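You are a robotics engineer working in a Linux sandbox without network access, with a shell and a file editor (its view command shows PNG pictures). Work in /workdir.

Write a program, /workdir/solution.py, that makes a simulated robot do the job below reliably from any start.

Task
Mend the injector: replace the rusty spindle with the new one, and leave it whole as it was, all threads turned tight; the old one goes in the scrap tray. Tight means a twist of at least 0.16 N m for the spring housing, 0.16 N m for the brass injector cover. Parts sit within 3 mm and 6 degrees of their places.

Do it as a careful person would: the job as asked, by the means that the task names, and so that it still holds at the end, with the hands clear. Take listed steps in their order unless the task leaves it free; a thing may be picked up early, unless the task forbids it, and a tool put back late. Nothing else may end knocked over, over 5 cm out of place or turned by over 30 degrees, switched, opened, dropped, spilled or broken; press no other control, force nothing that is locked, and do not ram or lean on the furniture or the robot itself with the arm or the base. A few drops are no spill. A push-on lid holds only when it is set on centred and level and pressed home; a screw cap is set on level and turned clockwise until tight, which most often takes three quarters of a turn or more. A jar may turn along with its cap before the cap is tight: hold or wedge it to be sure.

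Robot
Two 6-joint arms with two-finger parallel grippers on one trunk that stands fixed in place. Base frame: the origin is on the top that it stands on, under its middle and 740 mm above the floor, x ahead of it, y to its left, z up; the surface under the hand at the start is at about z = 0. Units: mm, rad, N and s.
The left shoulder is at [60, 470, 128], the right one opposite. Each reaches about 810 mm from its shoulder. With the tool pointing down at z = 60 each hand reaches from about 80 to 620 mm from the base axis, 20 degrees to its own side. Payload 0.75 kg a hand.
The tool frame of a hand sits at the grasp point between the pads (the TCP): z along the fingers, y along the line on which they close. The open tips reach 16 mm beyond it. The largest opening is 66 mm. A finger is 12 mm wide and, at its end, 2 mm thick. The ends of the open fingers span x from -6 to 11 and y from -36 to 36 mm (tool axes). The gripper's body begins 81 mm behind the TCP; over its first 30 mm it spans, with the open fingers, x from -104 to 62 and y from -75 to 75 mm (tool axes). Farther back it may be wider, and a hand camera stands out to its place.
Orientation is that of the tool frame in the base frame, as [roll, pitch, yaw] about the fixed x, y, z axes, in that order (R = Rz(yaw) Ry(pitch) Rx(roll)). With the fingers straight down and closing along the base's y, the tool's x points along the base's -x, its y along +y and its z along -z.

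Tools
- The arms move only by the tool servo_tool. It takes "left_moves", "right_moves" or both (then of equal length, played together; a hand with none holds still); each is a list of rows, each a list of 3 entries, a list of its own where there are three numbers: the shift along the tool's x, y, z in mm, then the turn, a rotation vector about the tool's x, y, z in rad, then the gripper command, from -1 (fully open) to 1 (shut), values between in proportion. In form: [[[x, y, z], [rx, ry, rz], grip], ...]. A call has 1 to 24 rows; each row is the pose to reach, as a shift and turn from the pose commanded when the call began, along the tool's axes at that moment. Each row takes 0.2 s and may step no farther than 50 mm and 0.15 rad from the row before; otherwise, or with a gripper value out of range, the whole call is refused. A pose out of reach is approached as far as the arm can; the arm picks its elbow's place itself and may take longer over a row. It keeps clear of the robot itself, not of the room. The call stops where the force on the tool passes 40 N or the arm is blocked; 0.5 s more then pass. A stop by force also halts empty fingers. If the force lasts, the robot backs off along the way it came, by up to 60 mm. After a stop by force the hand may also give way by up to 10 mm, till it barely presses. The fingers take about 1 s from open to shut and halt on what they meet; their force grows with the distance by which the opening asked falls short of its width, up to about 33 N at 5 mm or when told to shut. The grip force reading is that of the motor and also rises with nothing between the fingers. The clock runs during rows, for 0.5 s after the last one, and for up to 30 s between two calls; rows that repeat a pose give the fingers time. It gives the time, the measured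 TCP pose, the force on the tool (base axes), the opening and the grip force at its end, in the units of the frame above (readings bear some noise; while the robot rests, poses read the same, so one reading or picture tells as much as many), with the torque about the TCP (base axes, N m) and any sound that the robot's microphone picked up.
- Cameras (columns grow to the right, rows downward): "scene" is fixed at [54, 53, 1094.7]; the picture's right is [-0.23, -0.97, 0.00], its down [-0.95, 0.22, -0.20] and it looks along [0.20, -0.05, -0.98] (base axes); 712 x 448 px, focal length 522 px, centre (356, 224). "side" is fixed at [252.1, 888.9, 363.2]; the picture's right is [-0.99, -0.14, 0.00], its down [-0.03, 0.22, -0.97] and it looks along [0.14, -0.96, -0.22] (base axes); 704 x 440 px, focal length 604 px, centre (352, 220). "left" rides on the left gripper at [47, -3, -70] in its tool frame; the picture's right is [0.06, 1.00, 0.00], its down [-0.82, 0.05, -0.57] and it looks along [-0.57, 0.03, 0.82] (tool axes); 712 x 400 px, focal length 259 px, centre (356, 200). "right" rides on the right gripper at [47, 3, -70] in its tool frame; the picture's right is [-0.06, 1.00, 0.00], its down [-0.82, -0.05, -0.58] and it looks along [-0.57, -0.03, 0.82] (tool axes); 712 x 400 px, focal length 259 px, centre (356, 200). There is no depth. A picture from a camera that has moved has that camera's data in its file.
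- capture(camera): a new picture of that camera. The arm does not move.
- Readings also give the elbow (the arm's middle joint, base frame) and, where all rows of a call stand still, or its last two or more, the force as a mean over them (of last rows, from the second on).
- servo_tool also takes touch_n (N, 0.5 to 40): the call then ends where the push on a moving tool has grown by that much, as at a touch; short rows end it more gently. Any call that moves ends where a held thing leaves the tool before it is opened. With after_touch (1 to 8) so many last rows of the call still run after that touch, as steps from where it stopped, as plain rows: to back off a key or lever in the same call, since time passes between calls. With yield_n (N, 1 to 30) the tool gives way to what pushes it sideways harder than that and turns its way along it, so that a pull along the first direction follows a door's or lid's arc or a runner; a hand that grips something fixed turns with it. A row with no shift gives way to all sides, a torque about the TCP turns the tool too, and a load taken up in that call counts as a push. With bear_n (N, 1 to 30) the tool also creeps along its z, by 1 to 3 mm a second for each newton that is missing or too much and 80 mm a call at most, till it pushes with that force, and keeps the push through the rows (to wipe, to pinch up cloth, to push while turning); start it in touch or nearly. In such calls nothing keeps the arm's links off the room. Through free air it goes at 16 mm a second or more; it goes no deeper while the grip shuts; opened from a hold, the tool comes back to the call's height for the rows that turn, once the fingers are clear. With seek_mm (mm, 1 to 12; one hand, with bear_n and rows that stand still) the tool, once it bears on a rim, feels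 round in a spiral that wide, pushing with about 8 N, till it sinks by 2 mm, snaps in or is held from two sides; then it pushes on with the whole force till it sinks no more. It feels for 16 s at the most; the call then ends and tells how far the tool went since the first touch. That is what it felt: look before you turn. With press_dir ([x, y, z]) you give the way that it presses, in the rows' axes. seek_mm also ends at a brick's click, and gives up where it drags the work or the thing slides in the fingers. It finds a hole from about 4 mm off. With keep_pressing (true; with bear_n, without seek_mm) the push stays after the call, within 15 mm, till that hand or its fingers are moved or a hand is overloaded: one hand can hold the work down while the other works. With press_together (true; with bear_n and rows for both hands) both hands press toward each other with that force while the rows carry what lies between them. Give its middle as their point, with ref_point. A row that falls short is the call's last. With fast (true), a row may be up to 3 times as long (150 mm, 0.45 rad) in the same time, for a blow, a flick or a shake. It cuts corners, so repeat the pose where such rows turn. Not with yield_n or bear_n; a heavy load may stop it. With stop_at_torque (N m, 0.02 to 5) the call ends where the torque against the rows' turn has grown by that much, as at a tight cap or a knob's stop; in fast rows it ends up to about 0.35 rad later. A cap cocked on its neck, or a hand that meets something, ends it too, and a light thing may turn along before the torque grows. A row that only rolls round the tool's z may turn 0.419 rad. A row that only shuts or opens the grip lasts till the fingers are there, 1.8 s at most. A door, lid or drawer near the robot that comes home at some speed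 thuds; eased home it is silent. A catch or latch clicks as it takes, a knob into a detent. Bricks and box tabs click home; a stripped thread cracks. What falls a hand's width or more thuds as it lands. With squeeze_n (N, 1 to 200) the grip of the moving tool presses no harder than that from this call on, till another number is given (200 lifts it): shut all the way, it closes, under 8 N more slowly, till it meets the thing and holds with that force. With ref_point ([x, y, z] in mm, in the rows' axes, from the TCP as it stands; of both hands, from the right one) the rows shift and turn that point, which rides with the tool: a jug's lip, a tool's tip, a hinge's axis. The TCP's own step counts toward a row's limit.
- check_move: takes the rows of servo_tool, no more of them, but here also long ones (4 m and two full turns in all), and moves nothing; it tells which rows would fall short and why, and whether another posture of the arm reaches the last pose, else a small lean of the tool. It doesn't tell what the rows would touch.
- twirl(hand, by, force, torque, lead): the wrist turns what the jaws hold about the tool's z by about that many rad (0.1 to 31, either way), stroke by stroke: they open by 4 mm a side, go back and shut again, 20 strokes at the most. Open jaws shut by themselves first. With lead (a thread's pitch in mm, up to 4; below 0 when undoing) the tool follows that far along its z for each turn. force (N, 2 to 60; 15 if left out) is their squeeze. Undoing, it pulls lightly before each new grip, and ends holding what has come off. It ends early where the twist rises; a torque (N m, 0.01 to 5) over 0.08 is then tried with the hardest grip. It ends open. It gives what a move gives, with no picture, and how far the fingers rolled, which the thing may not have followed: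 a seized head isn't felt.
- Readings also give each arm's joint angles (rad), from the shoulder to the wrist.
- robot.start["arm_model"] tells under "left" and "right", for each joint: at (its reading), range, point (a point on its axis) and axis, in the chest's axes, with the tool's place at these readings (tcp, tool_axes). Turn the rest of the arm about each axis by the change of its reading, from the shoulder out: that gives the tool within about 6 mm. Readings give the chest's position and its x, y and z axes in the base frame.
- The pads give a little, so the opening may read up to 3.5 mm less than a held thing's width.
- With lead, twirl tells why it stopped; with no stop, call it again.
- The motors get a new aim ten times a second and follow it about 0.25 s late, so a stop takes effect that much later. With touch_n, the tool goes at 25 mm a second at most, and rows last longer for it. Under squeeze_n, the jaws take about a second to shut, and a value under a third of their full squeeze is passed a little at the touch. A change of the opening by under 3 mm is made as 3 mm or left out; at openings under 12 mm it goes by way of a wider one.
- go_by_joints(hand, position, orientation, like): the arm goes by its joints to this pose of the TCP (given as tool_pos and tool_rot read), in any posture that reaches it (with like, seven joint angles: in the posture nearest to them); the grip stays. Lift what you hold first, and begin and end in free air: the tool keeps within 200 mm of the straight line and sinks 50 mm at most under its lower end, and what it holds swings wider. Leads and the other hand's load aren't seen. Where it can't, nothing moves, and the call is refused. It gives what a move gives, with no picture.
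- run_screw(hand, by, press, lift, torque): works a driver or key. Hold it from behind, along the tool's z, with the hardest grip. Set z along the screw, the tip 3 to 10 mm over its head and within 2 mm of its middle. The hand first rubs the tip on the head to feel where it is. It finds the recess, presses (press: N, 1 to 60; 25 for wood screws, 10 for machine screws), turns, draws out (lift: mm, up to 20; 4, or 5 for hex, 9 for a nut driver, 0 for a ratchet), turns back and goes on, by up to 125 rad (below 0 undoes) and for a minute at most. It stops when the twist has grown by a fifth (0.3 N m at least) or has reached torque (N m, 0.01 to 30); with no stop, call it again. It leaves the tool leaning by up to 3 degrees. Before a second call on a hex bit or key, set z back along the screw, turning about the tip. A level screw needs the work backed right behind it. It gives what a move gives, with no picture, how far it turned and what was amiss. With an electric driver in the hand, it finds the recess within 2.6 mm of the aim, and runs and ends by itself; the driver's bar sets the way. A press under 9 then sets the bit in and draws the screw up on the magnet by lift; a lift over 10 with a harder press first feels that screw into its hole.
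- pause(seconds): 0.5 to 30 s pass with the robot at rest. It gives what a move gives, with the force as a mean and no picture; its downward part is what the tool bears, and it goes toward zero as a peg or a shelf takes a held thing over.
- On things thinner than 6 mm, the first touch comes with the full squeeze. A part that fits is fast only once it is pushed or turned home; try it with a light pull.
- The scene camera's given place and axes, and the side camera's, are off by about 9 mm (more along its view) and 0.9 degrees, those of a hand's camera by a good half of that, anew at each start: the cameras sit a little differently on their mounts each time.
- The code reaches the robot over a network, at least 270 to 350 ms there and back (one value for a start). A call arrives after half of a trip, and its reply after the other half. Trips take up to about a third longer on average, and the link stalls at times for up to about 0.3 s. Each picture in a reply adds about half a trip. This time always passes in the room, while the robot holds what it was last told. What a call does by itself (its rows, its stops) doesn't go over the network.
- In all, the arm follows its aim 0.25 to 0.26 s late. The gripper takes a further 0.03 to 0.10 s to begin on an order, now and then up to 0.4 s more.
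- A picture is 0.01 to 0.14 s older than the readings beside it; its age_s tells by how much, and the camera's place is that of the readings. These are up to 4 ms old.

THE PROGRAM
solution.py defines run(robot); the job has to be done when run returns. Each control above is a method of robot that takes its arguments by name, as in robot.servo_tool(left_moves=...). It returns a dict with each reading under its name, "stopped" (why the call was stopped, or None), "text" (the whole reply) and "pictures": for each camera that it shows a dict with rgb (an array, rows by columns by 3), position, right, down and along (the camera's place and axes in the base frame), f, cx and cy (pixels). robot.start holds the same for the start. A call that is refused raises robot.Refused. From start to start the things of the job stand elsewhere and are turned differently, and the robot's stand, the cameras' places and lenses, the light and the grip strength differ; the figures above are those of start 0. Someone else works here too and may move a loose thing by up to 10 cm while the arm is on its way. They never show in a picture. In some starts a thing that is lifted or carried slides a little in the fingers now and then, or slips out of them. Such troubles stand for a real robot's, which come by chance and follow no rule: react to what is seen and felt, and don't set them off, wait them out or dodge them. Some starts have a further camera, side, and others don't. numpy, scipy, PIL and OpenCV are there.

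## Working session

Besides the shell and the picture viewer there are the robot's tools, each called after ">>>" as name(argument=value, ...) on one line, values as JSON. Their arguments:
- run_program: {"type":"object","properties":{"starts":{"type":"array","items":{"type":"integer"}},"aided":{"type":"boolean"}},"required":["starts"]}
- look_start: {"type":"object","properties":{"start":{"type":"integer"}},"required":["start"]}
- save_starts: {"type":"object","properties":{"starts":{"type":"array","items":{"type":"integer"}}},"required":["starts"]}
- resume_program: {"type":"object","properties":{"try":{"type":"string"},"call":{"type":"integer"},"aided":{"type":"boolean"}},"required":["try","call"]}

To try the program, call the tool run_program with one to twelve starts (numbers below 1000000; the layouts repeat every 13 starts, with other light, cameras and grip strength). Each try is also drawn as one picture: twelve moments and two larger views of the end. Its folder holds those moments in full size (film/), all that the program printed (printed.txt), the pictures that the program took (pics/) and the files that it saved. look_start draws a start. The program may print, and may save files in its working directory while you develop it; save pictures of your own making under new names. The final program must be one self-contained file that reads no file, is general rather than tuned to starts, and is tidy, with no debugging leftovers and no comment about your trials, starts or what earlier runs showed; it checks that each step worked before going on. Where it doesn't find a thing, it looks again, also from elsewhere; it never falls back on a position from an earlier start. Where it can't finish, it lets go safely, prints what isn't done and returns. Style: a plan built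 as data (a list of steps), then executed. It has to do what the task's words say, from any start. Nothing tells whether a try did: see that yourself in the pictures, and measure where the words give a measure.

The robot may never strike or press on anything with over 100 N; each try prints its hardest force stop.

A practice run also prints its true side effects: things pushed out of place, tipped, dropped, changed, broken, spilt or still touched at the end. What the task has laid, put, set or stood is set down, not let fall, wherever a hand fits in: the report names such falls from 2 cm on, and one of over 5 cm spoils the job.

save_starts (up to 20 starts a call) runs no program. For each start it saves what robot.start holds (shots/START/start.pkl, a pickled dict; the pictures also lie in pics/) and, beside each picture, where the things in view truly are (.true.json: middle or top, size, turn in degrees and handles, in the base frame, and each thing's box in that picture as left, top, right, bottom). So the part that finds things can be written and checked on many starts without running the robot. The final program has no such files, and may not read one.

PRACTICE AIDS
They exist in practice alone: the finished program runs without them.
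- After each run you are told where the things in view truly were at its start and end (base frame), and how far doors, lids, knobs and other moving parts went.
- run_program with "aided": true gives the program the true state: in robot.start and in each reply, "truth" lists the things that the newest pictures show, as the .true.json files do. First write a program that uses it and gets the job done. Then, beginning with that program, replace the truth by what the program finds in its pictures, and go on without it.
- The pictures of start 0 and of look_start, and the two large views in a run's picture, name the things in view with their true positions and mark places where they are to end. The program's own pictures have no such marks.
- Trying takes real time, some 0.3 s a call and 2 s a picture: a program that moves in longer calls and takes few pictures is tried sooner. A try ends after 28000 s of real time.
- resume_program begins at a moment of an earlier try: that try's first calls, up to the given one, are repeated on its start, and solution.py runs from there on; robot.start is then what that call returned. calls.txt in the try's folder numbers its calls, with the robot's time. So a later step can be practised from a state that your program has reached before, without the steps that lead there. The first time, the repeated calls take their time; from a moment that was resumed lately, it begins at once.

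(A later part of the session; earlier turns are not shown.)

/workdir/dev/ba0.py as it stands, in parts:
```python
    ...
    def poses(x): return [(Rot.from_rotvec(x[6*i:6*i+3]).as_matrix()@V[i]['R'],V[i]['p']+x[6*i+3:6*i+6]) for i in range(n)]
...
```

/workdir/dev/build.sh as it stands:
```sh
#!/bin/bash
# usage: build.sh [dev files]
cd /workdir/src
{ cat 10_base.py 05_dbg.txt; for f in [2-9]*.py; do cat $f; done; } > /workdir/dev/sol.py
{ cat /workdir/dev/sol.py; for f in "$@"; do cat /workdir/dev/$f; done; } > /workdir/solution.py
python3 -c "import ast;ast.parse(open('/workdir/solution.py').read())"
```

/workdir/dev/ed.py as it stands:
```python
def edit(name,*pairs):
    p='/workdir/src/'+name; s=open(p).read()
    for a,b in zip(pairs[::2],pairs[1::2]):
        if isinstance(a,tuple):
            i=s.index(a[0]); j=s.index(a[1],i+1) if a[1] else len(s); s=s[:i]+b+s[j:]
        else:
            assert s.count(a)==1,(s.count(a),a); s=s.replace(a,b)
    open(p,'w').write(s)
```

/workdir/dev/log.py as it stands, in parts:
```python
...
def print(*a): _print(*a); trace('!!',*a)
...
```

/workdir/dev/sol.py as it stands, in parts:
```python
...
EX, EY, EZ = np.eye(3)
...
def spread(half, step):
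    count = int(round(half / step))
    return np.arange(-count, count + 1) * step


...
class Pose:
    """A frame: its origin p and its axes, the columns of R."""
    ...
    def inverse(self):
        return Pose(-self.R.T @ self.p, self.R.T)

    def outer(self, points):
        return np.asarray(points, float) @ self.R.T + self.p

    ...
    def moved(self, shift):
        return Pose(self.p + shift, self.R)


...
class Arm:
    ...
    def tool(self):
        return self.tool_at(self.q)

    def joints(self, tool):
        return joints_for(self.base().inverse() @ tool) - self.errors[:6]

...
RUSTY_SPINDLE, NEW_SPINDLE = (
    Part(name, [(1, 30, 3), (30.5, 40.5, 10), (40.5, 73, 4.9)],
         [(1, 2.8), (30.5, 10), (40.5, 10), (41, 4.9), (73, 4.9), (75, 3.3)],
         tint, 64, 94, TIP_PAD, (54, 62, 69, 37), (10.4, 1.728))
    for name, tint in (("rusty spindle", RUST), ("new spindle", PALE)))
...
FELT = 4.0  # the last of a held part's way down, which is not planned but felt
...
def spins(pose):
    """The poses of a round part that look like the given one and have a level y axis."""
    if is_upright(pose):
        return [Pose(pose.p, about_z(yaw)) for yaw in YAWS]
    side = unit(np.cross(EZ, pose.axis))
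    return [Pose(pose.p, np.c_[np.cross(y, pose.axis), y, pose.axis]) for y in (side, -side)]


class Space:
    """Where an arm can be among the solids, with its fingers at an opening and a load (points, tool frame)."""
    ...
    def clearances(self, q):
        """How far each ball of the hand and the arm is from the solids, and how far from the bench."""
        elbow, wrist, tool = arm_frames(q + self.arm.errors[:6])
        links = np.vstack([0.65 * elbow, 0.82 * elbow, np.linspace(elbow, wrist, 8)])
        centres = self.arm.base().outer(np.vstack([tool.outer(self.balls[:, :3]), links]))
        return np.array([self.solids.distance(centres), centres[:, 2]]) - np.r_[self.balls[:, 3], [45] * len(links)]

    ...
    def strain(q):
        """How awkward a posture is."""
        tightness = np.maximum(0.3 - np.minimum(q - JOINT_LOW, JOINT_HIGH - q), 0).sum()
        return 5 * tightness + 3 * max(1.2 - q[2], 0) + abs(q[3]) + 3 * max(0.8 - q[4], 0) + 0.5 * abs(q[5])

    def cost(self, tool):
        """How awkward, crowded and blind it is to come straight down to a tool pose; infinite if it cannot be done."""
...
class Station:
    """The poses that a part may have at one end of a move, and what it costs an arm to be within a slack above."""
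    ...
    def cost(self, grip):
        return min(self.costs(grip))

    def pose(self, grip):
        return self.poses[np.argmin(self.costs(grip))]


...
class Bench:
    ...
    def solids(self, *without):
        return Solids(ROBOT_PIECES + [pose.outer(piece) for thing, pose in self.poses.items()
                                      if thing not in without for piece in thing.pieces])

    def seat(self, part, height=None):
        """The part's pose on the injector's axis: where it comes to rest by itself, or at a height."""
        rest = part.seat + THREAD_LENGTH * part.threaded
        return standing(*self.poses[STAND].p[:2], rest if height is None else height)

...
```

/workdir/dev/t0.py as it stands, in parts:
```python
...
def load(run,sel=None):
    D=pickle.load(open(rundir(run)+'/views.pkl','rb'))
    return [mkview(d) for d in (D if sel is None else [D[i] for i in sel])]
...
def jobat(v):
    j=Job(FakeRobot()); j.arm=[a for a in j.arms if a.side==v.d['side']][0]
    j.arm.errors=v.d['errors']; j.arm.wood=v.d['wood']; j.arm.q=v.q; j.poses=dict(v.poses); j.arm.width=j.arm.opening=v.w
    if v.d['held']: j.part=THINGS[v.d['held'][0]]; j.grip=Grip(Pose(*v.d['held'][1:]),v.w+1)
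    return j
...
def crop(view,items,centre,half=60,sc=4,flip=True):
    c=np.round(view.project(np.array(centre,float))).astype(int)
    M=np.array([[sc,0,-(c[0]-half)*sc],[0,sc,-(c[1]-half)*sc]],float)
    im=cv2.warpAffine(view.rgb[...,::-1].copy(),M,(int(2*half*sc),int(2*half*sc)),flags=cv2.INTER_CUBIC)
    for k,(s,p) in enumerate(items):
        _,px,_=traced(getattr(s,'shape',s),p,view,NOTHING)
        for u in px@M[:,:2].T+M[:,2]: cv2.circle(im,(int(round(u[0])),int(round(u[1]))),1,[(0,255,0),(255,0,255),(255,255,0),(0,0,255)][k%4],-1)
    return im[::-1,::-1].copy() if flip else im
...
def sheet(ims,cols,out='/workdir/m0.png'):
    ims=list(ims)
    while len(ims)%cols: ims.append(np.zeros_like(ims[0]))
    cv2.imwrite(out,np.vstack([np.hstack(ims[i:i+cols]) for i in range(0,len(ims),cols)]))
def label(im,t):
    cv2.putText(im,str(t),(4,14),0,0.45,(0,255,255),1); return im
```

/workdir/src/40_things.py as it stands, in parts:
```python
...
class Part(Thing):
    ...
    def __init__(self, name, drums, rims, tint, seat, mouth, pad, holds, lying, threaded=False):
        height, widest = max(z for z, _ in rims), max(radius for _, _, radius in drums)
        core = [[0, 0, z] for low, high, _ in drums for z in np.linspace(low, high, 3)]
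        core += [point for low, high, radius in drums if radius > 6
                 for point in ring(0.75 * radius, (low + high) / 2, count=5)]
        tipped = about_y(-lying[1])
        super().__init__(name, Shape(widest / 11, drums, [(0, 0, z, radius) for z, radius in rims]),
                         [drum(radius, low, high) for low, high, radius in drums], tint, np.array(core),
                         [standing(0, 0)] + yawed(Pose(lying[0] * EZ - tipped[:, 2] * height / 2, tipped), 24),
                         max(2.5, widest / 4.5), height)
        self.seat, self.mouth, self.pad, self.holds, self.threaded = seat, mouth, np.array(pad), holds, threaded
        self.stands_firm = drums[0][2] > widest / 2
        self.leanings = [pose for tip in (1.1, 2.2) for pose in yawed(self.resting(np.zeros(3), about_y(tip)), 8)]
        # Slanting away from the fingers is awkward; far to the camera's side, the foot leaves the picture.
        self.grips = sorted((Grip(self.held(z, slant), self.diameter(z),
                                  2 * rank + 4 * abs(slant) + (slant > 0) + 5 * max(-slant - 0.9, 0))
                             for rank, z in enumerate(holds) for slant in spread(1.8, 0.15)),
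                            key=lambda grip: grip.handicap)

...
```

```bash
cd /workdir/dev; cat > t16.py <<'EOF'
from t0 import *
sol.trace=lambda *a:None
for run in sys.argv[1:]:
    V=load(run); v=[x for x in V if x.tag.startswith('fit the new')][0]; j=jobat(v); P=NEW_SPINDLE
    so=j.solids(P); a,b=Station(j.arm,so,spins(j.poses[P])),Station(j.arm,so,spins(j.seat(P)),FELT)
    L=sorted(((g.handicap+a.cost(g)+b.cost(g),k) for k,g in enumerate(P.grips)))[:4]
    print(run,{t.name:p.p.round() for t,p in j.poses.items()})
    for c,k in L:
        if c==np.inf: continue
        g=P.grips[k]; sp=Space(j.arm,so,g.opening); o=[]
        for st in (a,b):
            q=j.arm.joints(st.pose(g).moved(st.slack*EZ)@g.hold.inverse()); o+=['| c%.1f strain %.1f'%(st.cost(g),sp.strain(q)),q,sp.clearances(q).min(1)]
        print('  %.1f h%.1f'%(c,g.handicap),g.hold.p,*o)
    print('  any grip at start:',min((g.handicap+a.cost(g),tuple(g.hold.p.round())) for g in P.grips))
EOF
python3 t16.py 021_start12 021_start24 018_start11 022_start6
```

```text
021_start12 {'leaflet': array([636., 283.,   1.]), 'scrap tray': array([433., -25.,   1.]), 'brass injector cover': array([473., 198.,  -0.]), 'injector': array([344., 197.,   1.]), 'spindle block': array([247.,  42.,   1.]), 'new spindle': array([186.,  45.,  15.]), 'blue pressure spring': array([215., 219.,   0.]), 'bronze spring collar': array([455., 285.,   0.]), 'spring housing': array([343., 348.,  -0.])}
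  34.5 h17.7 [39.03  0.    3.09] | c6.9 strain 2.6 [-1.32  0.42  1.7  -0.08  1.09  2.11] [6.21 4.12] | c9.9 strain 4.9 [-1.32  0.62  2.14  1.67  1.8  -2.76] [ 3.2  12.28]
  any grip at start: (np.float64(20.14497482721889), (np.float64(-33.0), np.float64(0.0), np.float64(3.0)))
021_start24 {'leaflet': array([469., 302.,   1.]), 'scrap tray': array([338., -18.,   1.]), 'brass injector cover': array([296., 341.,  -0.]), 'injector': array([246., 200.,   1.]), 'spindle block': array([201., -46.,   0.]), 'new spindle': array([244.,  33.,  16.]), 'blue pressure spring': array([345., 171.,   0.]), 'bronze spring collar': array([136., 199.,  -0.]), 'spring housing': array([335., 230.,  -0.])}
  19.7 h7.0 [-50.86   0.    15.32] | c7.1 strain 0.7 [-1.05  0.33  1.89 -0.19  0.78  0.76] [2.07 0.99] | c5.6 strain 3.1 [-0.47  0.05  2.85 -2.28  1.36 -0.18] [9.44 3.9 ]
  any grip at start: (np.float64(13.751378769083408), (np.float64(-51.0), np.float64(0.0), np.float64(7.0)))
018_start11 {'leaflet': array([468., 302.,   1.]), 'scrap tray': array([336., -20.,   0.]), 'brass injector cover': array([305., 331.,  -0.]), 'injector': array([246., 200.,   0.]), 'spindle block': array([200., -46.,   1.]), 'new spindle': array([244.,  32.,  15.]), 'spring housing': array([127., 200.,  -0.]), 'bronze spring collar': array([147., 269.,   0.]), 'blue pressure spring': array([147., 130.,   0.]), 'rusty spindle': array([335., -48.,  18.])}
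  19.1 h7.0 [-50.86   0.    15.32] | c6.6 strain 0.7 [-1.06  0.33  1.88 -0.18  0.79  0.76] [3.35 1.41] | c5.5 strain 3.1 [-0.47  0.05  2.85 -2.28  1.35 -0.17] [9.48 3.9 ]
  any grip at start: (np.float64(13.542341493186646), (np.float64(-51.0), np.float64(0.0), np.float64(7.0)))
022_start6 {'leaflet': array([546., 178.,   1.]), 'scrap tray': array([310.,  48.,  -1.]), 'brass injector cover': array([196.,  68.,   0.]), 'injector': array([237., 197.,   1.]), 'spindle block': array([132.,   1.,   1.]), 'new spindle': array([356., 208.,  17.]), 'blue pressure spring': array([146., 167.,  -0.]), 'bronze spring collar': array([285., 348.,  -0.]), 'spring housing': array([345., 428.,  -0.])}
  14.2 h5.8 [-47.33   0.    31.07] | c6.7 strain 1.6 [-0.95  0.71  1.29  0.31  1.58 -2.61] [11.85  1.28] | c1.7 strain 1.2 [-0.46  0.35  1.92 -0.88  1.73 -0.72] [18.21 50.12]
  14.5 h5.2 [-43.84   0.    38.37] | c8.0 strain 1.8 [-0.98  0.81  1.16  0.38  1.74 -2.62] [5.66 1.08] | c1.4 strain 1.0 [-0.56  0.38  1.75 -0.69  1.8  -0.71] [20.03 74.91]
  14.7 h6.4 [-49.69   0.    23.33] | c6.3 strain 1.5 [-0.92  0.61  1.42  0.25  1.41 -2.59] [16.14  1.63] | c2.0 strain 1.3 [-0.44  0.43  1.91 -0.95  1.81 -0.67] [14.44 26.27]
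  16.3 h6.3 [53.33  0.   31.07] | c7.7 strain 0.6 [-0.96  0.73  1.27  0.31  1.59  0.52] [2.68 1.28] | c2.3 strain 2.1 [-0.47  0.34  1.92 -0.89  1.73  2.4 ] [20.39 91.39]
  any grip at start: (np.float64(12.518144693030811), (np.float64(-47.0), np.float64(0.0), np.float64(31.0)))
```

```bash
cd /workdir/dev && cat > e_tmp.py <<'EOF'
from ed import edit
edit('40_things.py','spread(1.8, 0.15))','spread(2.55, 0.15))')
EOF
python3 e_tmp.py && ./build.sh log.py && python3 t16.py 021_start12; python3 -c "
import pickle;s=pickle.load(open('/workdir/shots/0/start.pkl','rb'));print(s['arm_model']['left']['range'])"
```

```text
021_start12 {'leaflet': array([636., 283.,   1.]), 'scrap tray': array([433., -25.,   1.]), 'brass injector cover': array([473., 198.,  -0.]), 'injector': array([344., 197.,   1.]), 'spindle block': array([247.,  42.,   1.]), 'new spindle': array([186.,  45.,  15.]), 'blue pressure spring': array([215., 219.,   0.]), 'bronze spring collar': array([455., 285.,   0.]), 'spring housing': array([343., 348.,  -0.])}
  34.5 h17.7 [39.03  0.    3.09] | c6.9 strain 2.6 [-1.32  0.42  1.7  -0.08  1.09  2.11] [6.21 4.12] | c9.9 strain 4.9 [-1.32  0.62  2.14  1.67  1.8  -2.76] [ 3.2  12.28]
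  any grip at start: (np.float64(15.655927657871823), (np.float64(-47.0), np.float64(0.0), np.float64(-8.0)))
[[-3.05433, 3.05433], [-1.81514, 1.22173], [0.0, 0.0], [0.03491, 3.10669], [-3.05433, 3.05433], [-1.8326, 2.19911], [-3.05433, 3.05433]]
```

>>> run_program(starts=[25,26,27,28,29,30,31,32,37], aided=true)

```text
start 25: the program ran to its end; ended at 885 s after 392 calls; force stops 0; side effects: none; picture: runs/023_start25/film.png
truly, at the start (base frame, mm): new spindle middle [146.0, 56.0, 10.0], turned -104.0 degrees; brass injector cover middle [340.0, 200.0, 114.0], turned -90.0 degrees; scrap tray top [430.0, -20.0, 4.0], turned -90.0 degrees; spindle block middle [244.0, 43.0, 15.0], turned -102.0 degrees; leaflet middle [633.0, 289.0, 133.0], turned -74.0 degrees
truly, at the end (base frame, mm): new spindle middle [370.0, 321.0, 10.0], turned -7.0 degrees; blue pressure spring middle [212.0, 229.0, 13.0], turned -105.0 degrees; bronze spring collar middle [449.0, 300.0, 6.0], turned -75.0 degrees; spring housing middle [471.0, 221.0, 32.0], turned -47.0 degrees; brass injector cover middle [338.0, 350.0, 40.0], turned -49.0 degrees; rusty spindle middle [425.0, -12.0, 14.0], turned 175.0 degrees; scrap tray top [430.0, -20.0, 4.0], turned -90.0 degrees; spindle block middle [244.0, 43.0, 15.0], turned -102.0 degrees; leaflet middle [633.0, 289.0, 133.0], turned -74.0 degrees
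Trouble in the step 'fit the new spindle': the left arm was stopped: stopped in row 7 (left hand): the held thing left the tool; the commanded pose is now the measured one
Trouble in the step 'fit the new spindle': the new spindle is out of reach
Trouble in the step 'fit the new spindle': the new spindle is out of reach
Trouble in the step 'fit the new spindle': the new spindle is out of reach
Trouble in the step 'fit the new spindle': the new spindle is out of reach
Trouble in the step 'fit the new spindle': the new spindle is out of reach
Trouble in the step 'fit the new spindle': the new spindle is out of reach
Not done: fit the new spindle; fit the spring; fit the collar; fit the spring housing; tighten the spring housing; fit the cover; tighten the cover

start 26: the program ran to its end; ended at 1350 s after 630 calls; force stops 0; side effects: none; picture: runs/023_start26/film.png
truly, at the start (base frame, mm): new spindle middle [286.0, 129.0, 38.0], turned 158.0 degrees; brass injector cover middle [340.0, 200.0, 114.0], turned -90.0 degrees; scrap tray top [430.0, -20.0, 4.0], turned -90.0 degrees; steel wear strip middle [163.0, 680.0, 6.0], turned -102.0 degrees
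truly, at the end (base frame, mm): new spindle middle [340.0, 200.0, 102.0], turned 98.0 degrees; brass injector cover middle [340.0, 200.0, 114.0], turned -61.0 degrees; rusty spindle middle [431.0, -14.0, 14.0], turned 171.0 degrees; scrap tray top [430.0, -20.0, 4.0], turned -90.0 degrees; steel wear strip middle [163.0, 680.0, 6.0], turned -102.0 degrees
The injector is mended.

start 27: the program ran to its end; ended at 1392 s after 641 calls; force stops 0; side effects: none; picture: runs/023_start27/film.png
truly, at the start (base frame, mm): new spindle middle [268.0, 126.0, 38.0], turned -62.0 degrees; brass injector cover middle [240.0, 200.0, 114.0], turned -90.0 degrees; scrap tray top [330.0, -20.0, 4.0], turned -90.0 degrees; leaflet middle [450.0, 304.0, 133.0], turned -76.0 degrees; wax tin middle [627.0, -411.0, 23.0], turned -83.0 degrees
truly, at the end (base frame, mm): brass injector cover middle [240.0, 200.0, 114.0], turned -98.0 degrees; rusty spindle middle [333.0, -6.0, 14.0], turned 162.0 degrees; scrap tray top [330.0, -20.0, 4.0], turned -90.0 degrees; leaflet middle [450.0, 304.0, 133.0], turned -76.0 degrees
Trouble in the step 'draw the rusty spindle out': the left arm fell short
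Trouble in the step 'fit the cover': the left arm was stopped: stopped in row 8 (left hand): the held thing left the tool; the commanded pose is now the measured one
The injector is mended.

start 28: the program ran to its end; ended at 1415 s after 643 calls; force stops 0; side effects: none; picture: runs/023_start28/film.png
truly, at the start (base frame, mm): new spindle middle [109.0, 123.0, 38.0], turned 124.0 degrees; brass injector cover middle [140.0, 200.0, 114.0], turned -90.0 degrees; scrap tray top [230.0, -20.0, 4.0], turned -90.0 degrees; leaflet middle [436.0, 284.0, 133.0], turned -82.0 degrees; wax tin middle [527.0, -411.0, 23.0], turned -83.0 degrees; carton middle [540.0, -290.0, 45.0], turned -90.0 degrees
truly, at the end (base frame, mm): new spindle middle [140.0, 200.0, 102.0], turned 139.0 degrees; brass injector cover middle [140.0, 200.0, 114.0], turned -61.0 degrees; rusty spindle middle [240.0, -19.0, 14.0], turned 132.0 degrees; scrap tray top [230.0, -20.0, 4.0], turned -90.0 degrees; leaflet middle [436.0, 284.0, 133.0], turned -82.0 degrees; wax tin middle [527.0, -411.0, 23.0], turned -83.0 degrees; carton middle [540.0, -290.0, 45.0], turned -90.0 degrees
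The injector is mended.

start 29: the program ran to its end; ended at 810 s after 380 calls; force stops 1, the hardest at 43 N; side effects: none; picture: runs/023_start29/film.png
truly, at the start (base frame, mm): new spindle middle [156.0, 72.0, 38.0], turned 33.0 degrees; brass injector cover middle [140.0, 150.0, 114.0], turned -90.0 degrees; scrap tray top [230.0, -70.0, 4.0], turned -90.0 degrees; leaflet middle [386.0, 277.0, 133.0], turned -105.0 degrees; wax tin middle [527.0, -461.0, 23.0], turned -83.0 degrees; carton middle [540.0, -340.0, 45.0], turned -90.0 degrees
truly, at the end (base frame, mm): new spindle middle [269.0, 431.0, 10.0], turned 4.0 degrees; blue pressure spring middle [251.0, 361.0, 13.0], turned -15.0 degrees; bronze spring collar middle [125.0, 279.0, 6.0], turned -44.0 degrees; spring housing middle [225.0, 232.0, 32.0], turned -47.0 degrees; brass injector cover middle [204.0, 301.0, 40.0], turned -23.0 degrees; rusty spindle middle [234.0, -71.0, 14.0], turned 171.0 degrees; scrap tray top [230.0, -70.0, 4.0], turned -90.0 degrees; leaflet middle [386.0, 277.0, 133.0], turned -105.0 degrees; wax tin middle [527.0, -461.0, 23.0], turned -83.0 degrees; carton middle [540.0, -340.0, 45.0], turned -90.0 degrees
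Trouble in the step 'fit the new spindle': the left arm was stopped: stopped in row 11 (left hand): the force on the tool passed its limit at 43 N (the readings are from after the stop); the commanded pose is now the measured one
Trouble in the step 'fit the new spindle': the new spindle did not slide on
Trouble in the step 'fit the new spindle': the new spindle did not slide on
Trouble in the step 'fit the new spindle': the left arm fell short
Trouble in the step 'fit the new spindle': the left arm fell short
Trouble in the step 'fit the new spindle': the left arm fell short
Trouble in the step 'fit the new spindle': the left arm fell short
Trouble in the step 'put down what the hand holds': the left arm fell short
Trouble in the step 'put down what the hand holds': the left arm fell short
Trouble in the step 'put down what the hand holds': the left arm fell short
Trouble in the step 'put down what the hand holds': the left arm fell short
Trouble in the step 'put down what the hand holds': the left arm fell short
Trouble in the step 'put down what the hand holds': the new spindle is not where it was
Not done: fit the new spindle; fit the spring; fit the collar; fit the spring housing; tighten the spring housing; fit the cover; tighten the cover

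start 30: the program ran to its end; ended at 1446 s after 661 calls; force stops 0; side effects: none; picture: runs/023_start30/film.png
truly, at the start (base frame, mm): new spindle middle [142.0, 124.0, 38.0], turned -27.0 degrees; brass injector cover middle [140.0, 200.0, 114.0], turned -90.0 degrees; scrap tray top [230.0, -20.0, 4.0], turned -90.0 degrees; leaflet middle [320.0, 292.0, 133.0], turned -78.0 degrees; wax tin middle [527.0, -411.0, 23.0], turned -83.0 degrees; carton middle [540.0, -290.0, 45.0], turned -90.0 degrees; carton middle [526.0, 730.0, 23.0], turned -85.0 degrees
truly, at the end (base frame, mm): new spindle middle [140.0, 200.0, 102.0], turned -14.0 degrees; brass injector cover middle [140.0, 200.0, 114.0], turned -54.0 degrees; rusty spindle middle [234.0, -24.0, 14.0], turned 138.0 degrees; scrap tray top [230.0, -20.0, 4.0], turned -90.0 degrees; leaflet middle [320.0, 292.0, 133.0], turned -78.0 degrees; wax tin middle [527.0, -411.0, 23.0], turned -83.0 degrees; carton middle [540.0, -290.0, 45.0], turned -90.0 degrees; carton middle [526.0, 730.0, 23.0], turned -85.0 degrees
The injector is mended.

start 31: the program ran to its end; ended at 1482 s after 700 calls; force stops 0; side effects: none; picture: runs/023_start31/film.png
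truly, at the start (base frame, mm): new spindle middle [173.0, 71.0, 38.0], turned -168.0 degrees; brass injector cover middle [240.0, 200.0, 114.0], turned -90.0 degrees; scrap tray top [330.0, -20.0, 4.0], turned -90.0 degrees; leaflet middle [478.0, 310.0, 133.0], turned -77.0 degrees; wax tin middle [627.0, -411.0, 23.0], turned -83.0 degrees
truly, at the end (base frame, mm): new spindle middle [240.0, 200.0, 102.0], turned -155.0 degrees; brass injector cover middle [240.0, 200.0, 114.0], turned -66.0 degrees; rusty spindle middle [332.0, -17.0, 14.0], turned 160.0 degrees; scrap tray top [330.0, -20.0, 4.0], turned -90.0 degrees; leaflet middle [478.0, 310.0, 133.0], turned -77.0 degrees; wax tin middle [627.0, -411.0, 23.0], turned -83.0 degrees
Trouble in the step 'fit the collar': the bronze spring collar is no longer there
Trouble in the step 'fit the collar': the bronze spring collar is out of reach
The injector is mended.

start 32: the program ran to its end; ended at 1541 s after 711 calls; force stops 0; side effects: none; picture: runs/023_start32/film.png
truly, at the start (base frame, mm): new spindle middle [96.0, -139.0, 10.0], turned 114.0 degrees; brass injector cover middle [240.0, 200.0, 114.0], turned -90.0 degrees; scrap tray top [315.0, 52.0, 4.0], turned 72.0 degrees; leaflet middle [552.0, 183.0, 133.0], turned -85.0 degrees; steel wear strip middle [63.0, 680.0, 6.0], turned -102.0 degrees
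truly, at the end (base frame, mm): new spindle middle [240.0, 200.0, 102.0], turned 180.0 degrees; brass injector cover middle [240.0, 200.0, 114.0], turned -60.0 degrees; rusty spindle middle [321.0, 56.0, 14.0], turned 119.0 degrees; scrap tray top [315.0, 52.0, 4.0], turned 72.0 degrees; leaflet middle [552.0, 183.0, 133.0], turned -85.0 degrees; steel wear strip middle [63.0, 680.0, 6.0], turned -102.0 degrees
The injector is mended.

start 37: the program ran to its end; ended at 1613 s after 715 calls; force stops 0; side effects: none; picture: runs/023_start37/film.png
truly, at the start (base frame, mm): new spindle middle [242.0, 69.0, 10.0], turned 172.0 degrees; brass injector cover middle [240.0, 200.0, 114.0], turned -90.0 degrees; scrap tray top [330.0, -20.0, 4.0], turned -90.0 degrees; leaflet middle [465.0, 301.0, 133.0], turned -83.0 degrees; wax tin middle [627.0, -411.0, 23.0], turned -83.0 degrees
truly, at the end (base frame, mm): new spindle middle [240.0, 200.0, 102.0], turned 30.0 degrees; brass injector cover middle [240.0, 200.0, 114.0], turned -63.0 degrees; rusty spindle middle [334.0, -14.0, 14.0], turned 152.0 degrees; scrap tray top [330.0, -20.0, 4.0], turned -90.0 degrees; leaflet middle [465.0, 301.0, 133.0], turned -83.0 degrees; scrap tray middle [330.0, -20.0, 14.0], turned -90.0 degrees; spindle block middle [194.0, -47.0, 15.0], turned -99.0 degrees; wax tin middle [627.0, -411.0, 23.0], turned -83.0 degrees
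Trouble in the step 'fit the new spindle': the new spindle did not slide on
Trouble in the step 'fit the collar': the bronze spring collar is out of reach
Trouble in the step 'fit the collar': the bronze spring collar is no longer there
Trouble in the step 'withdraw the hand': there is no clear way for the left arm
Trouble in the step 'withdraw the hand': there is no clear way for the left arm
Trouble in the step 'withdraw the hand': there is no clear way for the left arm
Trouble in the step 'withdraw the hand': there is no clear way for the left arm
Trouble in the step 'withdraw the hand': there is no clear way for the left arm
Trouble in the step 'withdraw the hand': there is no clear way for the left arm
Trouble in the step 'withdraw the hand': there is no clear way for the left arm
Not done: withdraw the hand
```

```bash
cd /workdir && F='grep -av ^notice\|^\ \ \ .view'; echo ---25; sed -n '/== fit the new spindle 0/,/== fit the new spindle 3/p' runs/023_start25/log.txt | grep -av "^notice" | cut -c1-330; echo ---29; sed -n '/== fit the new spindle 0/,/== put down what the hand holds 1/p' runs/023_start29/log.txt | grep -av "^notice" | cut -c1-250
```

```text
---25
== fit the new spindle 0 608.00
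   [view 73]
   [view 74]
   [view 75]
refit new spindle [184.94  44.79  14.32] [0.05 0.03 0.18] 0.60 931
  way left 17.70 7.00 [-1.32  0.42  1.7  -0.09  1.09  2.09]
   [view 76]
refit new spindle [185.46  45.75  14.33] [0.52 0.97 0.01] 0.63 294
   [view 77]
refit new spindle [185.13  45.85  14.38] [-0.33  0.09  0.05] 0.65 279
closed new spindle 18.50 | true [-193. -144.   10.] tilt 98
   [view 78]
measure new spindle [38.97 -0.8   3.54] [-0.25 -0.2   0.  ] [0.58, 0.53, 0.57, 0.61] 223
bias new spindle [ 0.11 -0.01 -0.19] [ 0.27 -1.55 -0.02]
   [view 79]
measure new spindle [38.8  -0.9   3.29] [-0.21  0.45  0.  ] [0.64, 0.64, 0.63, 0.65] 223
   ~reply 663.20 stopped in row 7 (left hand): the held thing left the tool; the commanded pose is now the measured one ['heard: thud', 'stopped in row 7 (left hand): the held thing left the tool; the commanded pose is now the measured one']
!! Trouble in the step 'fit the new spindle': the left arm was stopped: stopped in row 7 (left hand): the held thing left the tool; the commanded pose is now the measured one
== fit the new spindle 1 663.20
   [view 80]
   [view 81]
   [view 82]
   [view 83]
search new spindle [(array([390., -57.,  10.]), 0.4, np.float64(0.3)), (array([391., -13.,   9.]), 0.36, np.float64(0.22)), (array([388., -33.,  11.]), 0.42, np.float64(0.26))]
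   [view 84]
   [view 85]
   [view 86]
   [view 87]
   [view 88]
   [view 89]
   [view 90]
   [view 91]
   [view 92]
   [view 93]
   [view 94]
   [view 95]
search new spindle [(array([-105.,  420.,   10.]), 0.46, 0.43), (array([376., 321.,  11.]), 0.48, 0.45), (array([375., 317.,  10.]), 0.53, 0.5)]
!! Trouble in the step 'fit the new spindle': the new spindle is out of reach
== fit the new spindle 2 753.30
   [view 96]
   [view 97]
   [view 98]
   [view 99]
search new spindle [(array([374., 317.,  10.]), 0.41, 0.39), (array([374., 319.,  10.]), 0.47, 0.46), (array([374., 317.,  11.]), 0.7, 0.68)]
!! Trouble in the step 'fit the new spindle': the new spindle is out of reach
== fit the new spindle 3 782.80
---29
== fit the new spindle 0 587.50
   [view 73]
   [view 74]
   [view 75]
refit new spindle [140.62  61.96  -0.01] [-0.13  0.08  0.22] 0.80 733
  way left 2.80 3.14 [-1.32  0.63  1.28  0.01  1.68 -0.25]
   [view 76]
refit new spindle [140.09  61.73  -0.01] [-0.53 -0.24 -0.01] 0.83 153
   [view 77]
refit new spindle [140.15  61.74  -0.  ] [0.06 0.01 0.01] 0.72 142
closed new spindle 8.60 | true [ 15. -78.  38.] tilt 0
   [view 78]
measure new spindle [-19.78   0.04  57.62] [-0.13  0.08  0.  ] [0.8, 0.8, 0.63, 0.61] 70
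bias new spindle [ 0.9  -0.05 -1.66] [ 0.66 -0.65 -1.76]
   [view 79]
measure new spindle [-20.17   0.27  59.34] [-0.13  0.36  0.  ] [0.81, 0.75, 0.68, 0.81] 71
   [view 80]
measure new spindle [-11.23  -0.42  56.93] [ 0.73  4.52 -0.  ] [0.63, 0.22, 0.36, 0.62] 98
   [view 81]
measure new spindle [-7.97 -0.85 58.8 ] [ 0.31  3.14 -0.  ] [0.71, 0.34, 0.3, 0.58] 133
aligned new spindle [ 0.14 -0.92 34.88] | true [  7.   0. 131.] tilt 7
   ~reply 659.40 stopped in row 11 (left hand): the force on the tool passed its limit at 43 N (the readings are from after the stop); the commanded pose is now the measured one ['stops so far: 1, the hardest at 43 N', 'stopped in row 11 (left hand):
!! Trouble in the step 'fit the new spindle': the left arm was stopped: stopped in row 11 (left hand): the force on the tool passed its limit at 43 N (the readings are from after the stop); the commanded pose is now the measured one
== fit the new spindle 1 659.40
   [view 82]
measure new spindle [10.34  1.09 62.42] [-0.7  18.03 -0.  ] [0.24, 0.53, 0.26, 0.44] 191
   [view 83]
measure new spindle [-11.4    1.05  55.23] [ -0.87 -19.85  -0.  ] [0.26, 0.53, 0.34, 0.27] 115
aligned new spindle [-0.24  0.43 32.57] | true [  2.  -1. 133.] tilt 2
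   ~force 684.30 [0.5, 1.4, 25.9] [133.39 135.71 151.36]
  want 81.00 [-0.02 -2.26 95.36]
   [view 84]
measure new spindle [-2.51  3.73 56.58] [-2.53  6.84 -0.15] [0.3, 0.59, 0.72, 0.7] 141
inserted new spindle [-6.33  4.53 32.78] [ 0.07 -0.07  0.99] | true [  1.  -3. 131.] tilt 3
!! Trouble in the step 'fit the new spindle': the new spindle did not slide on
== fit the new spindle 2 684.30
   ~force 686.20 [1.4, 1.5, 25.6] [133.29 135.51 151.37]
   [view 85]
measure new spindle [19.22  0.9  59.53] [ 1.64 18.68 -0.  ] [0.26, 0.46, 0.27, 0.17] 207
   [view 86]
measure new spindle [24.96  1.23 57.53] [-0.01  3.96  0.  ] [0.33, 0.31, 0.21, 0.31] 219
aligned new spindle [-6.45  9.04 43.01] | true [  5. -10. 145.] tilt 19
  want 81.00 [ -6.58   8.96 107.2 ]
   [view 87]
measure new spindle [23.94  1.55 57.85] [-0.33  3.22  0.  ] [0.33, 0.3, 0.37, 0.32] 220
inserted new spindle [-6.58  8.96 43.2 ] [ 0.08 -0.12  0.99] | true [  5. -10. 146.] tilt 19
!! Trouble in the step 'fit the new spindle': the new spindle did not slide on
== fit the new spindle 3 710.10
!! Trouble in the step 'fit the new spindle': the left arm fell short
== fit the new spindle 4 714.60
!! Trouble in the step 'fit the new spindle': the left arm fell short
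== fit the new spindle 5 718.50
!! Trouble in the step 'fit the new spindle': the left arm fell short
== fit the new spindle 6 722.60
!! Trouble in the step 'fit the new spindle': the left arm fell short
== put down what the hand holds 0 726.40
!! Trouble in the step 'put down what the hand holds': the left arm fell short
== put down what the hand holds 1 730.40
```

View /workdir/runs/023_start25/film.png

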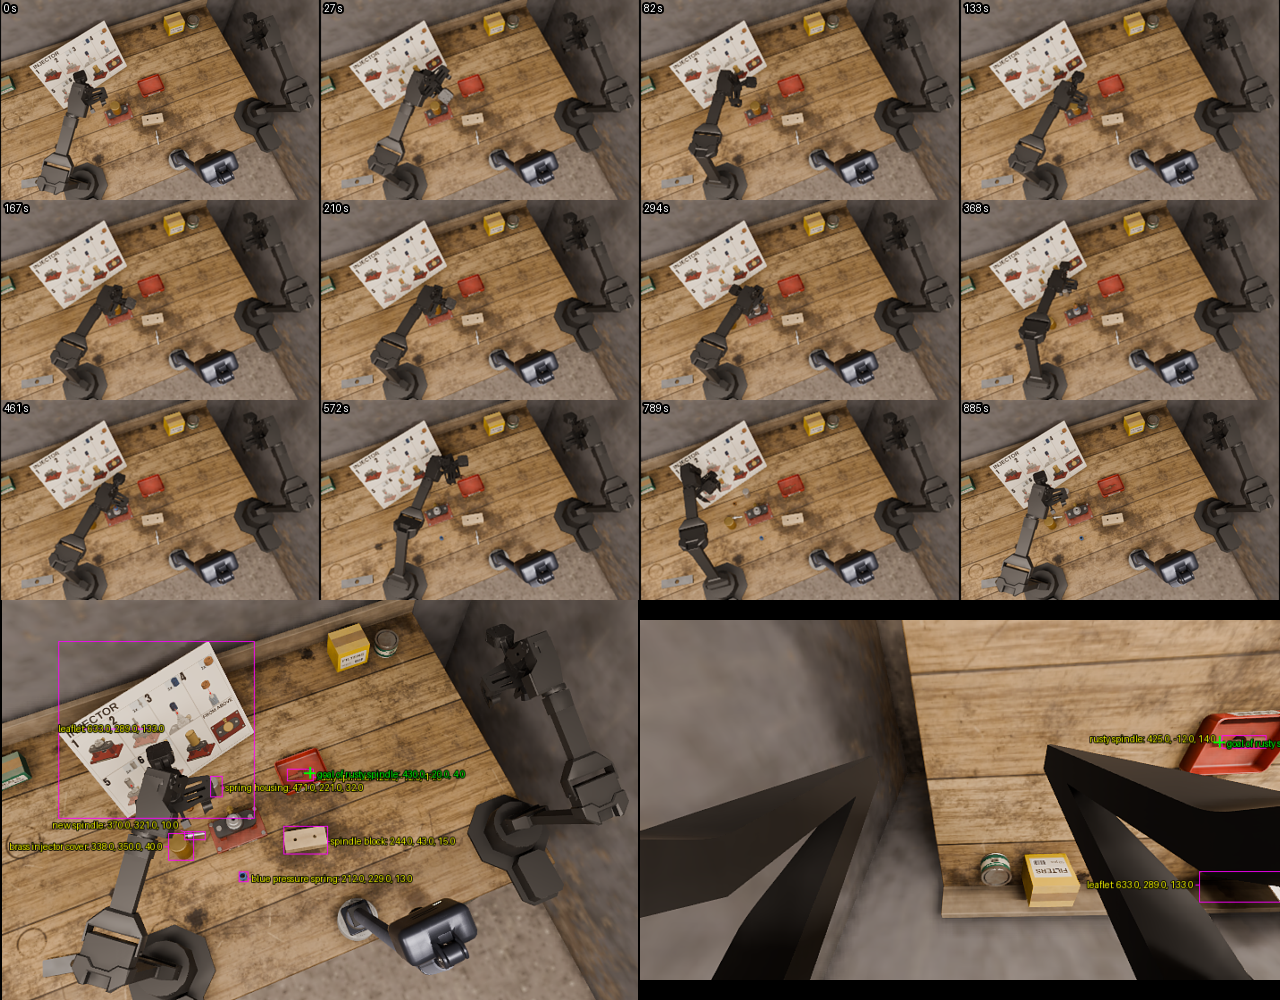

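```bash
cd /workdir/dev; python3 - <<'EOF'
from t0 import *
V=load('023_start29')
ids=(79,80,81,82,83,84)
for i in range(78,88): print(i,V[i].d['clock'],V[i].truth['new spindle']['centre'],V[i].truth['new spindle']['tilt'],V[i].q,V[i].w)
ims=[label(crop(V[i],[(NEW_SPINDLE,V[i+1].tool.inverse().inverse()@Pose(*V[i+1].d['held'][1:]))] if 0 else [(NEW_SPINDLE,V[i].tool@Pose(*V[i+1].d['held'][1:]))],V[i].tool.outer([0,0,25]),half=110,sc=2),i) for i in ids]
sheet(ims,3)
EOF
```

```text
78 634.0 [155.0, 72.0, 38.0] 0 [-1.32  0.62  1.3   0.01  1.66 -0.25] 8.6
79 638.5 [155.0, 72.0, 138.0] 0 [-1.32  0.55  1.08 -0.    1.95 -0.29] 8.6
80 643.7 [139.0, 151.0, 150.0] 1 [-1.13  0.05  1.77 -0.27  1.52 -1.06] 8.6
81 646.7 [144.0, 151.0, 135.0] 4 [-1.16  0.05  1.8  -0.21  1.46 -1.08] 8.6
82 666.0 [145.0, 149.0, 149.0] 5 [-1.25  0.13  1.66 -0.06  1.61 -0.69] 8.6
83 671.2 [149.0, 145.0, 144.0] 19 [-1.34  0.01  1.79  0.09  1.39 -0.79] 8.6
84 684.3 [141.0, 147.0, 131.0] 3 [-1.23  0.13  1.72 -0.1   1.53 -0.66] 8.7
85 691.1 [142.0, 143.0, 146.0] 9 [-1.31  0.12  1.67  0.02  1.57 -0.25] 8.6
86 695.3 [146.0, 139.0, 145.0] 19 [-1.34  0.02  1.78  0.08  1.39 -0.27] 8.6
87 710.1 [145.0, 140.0, 146.0] 19 [-1.34  0.01  1.79  0.08  1.39 -0.27] 8.6
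```

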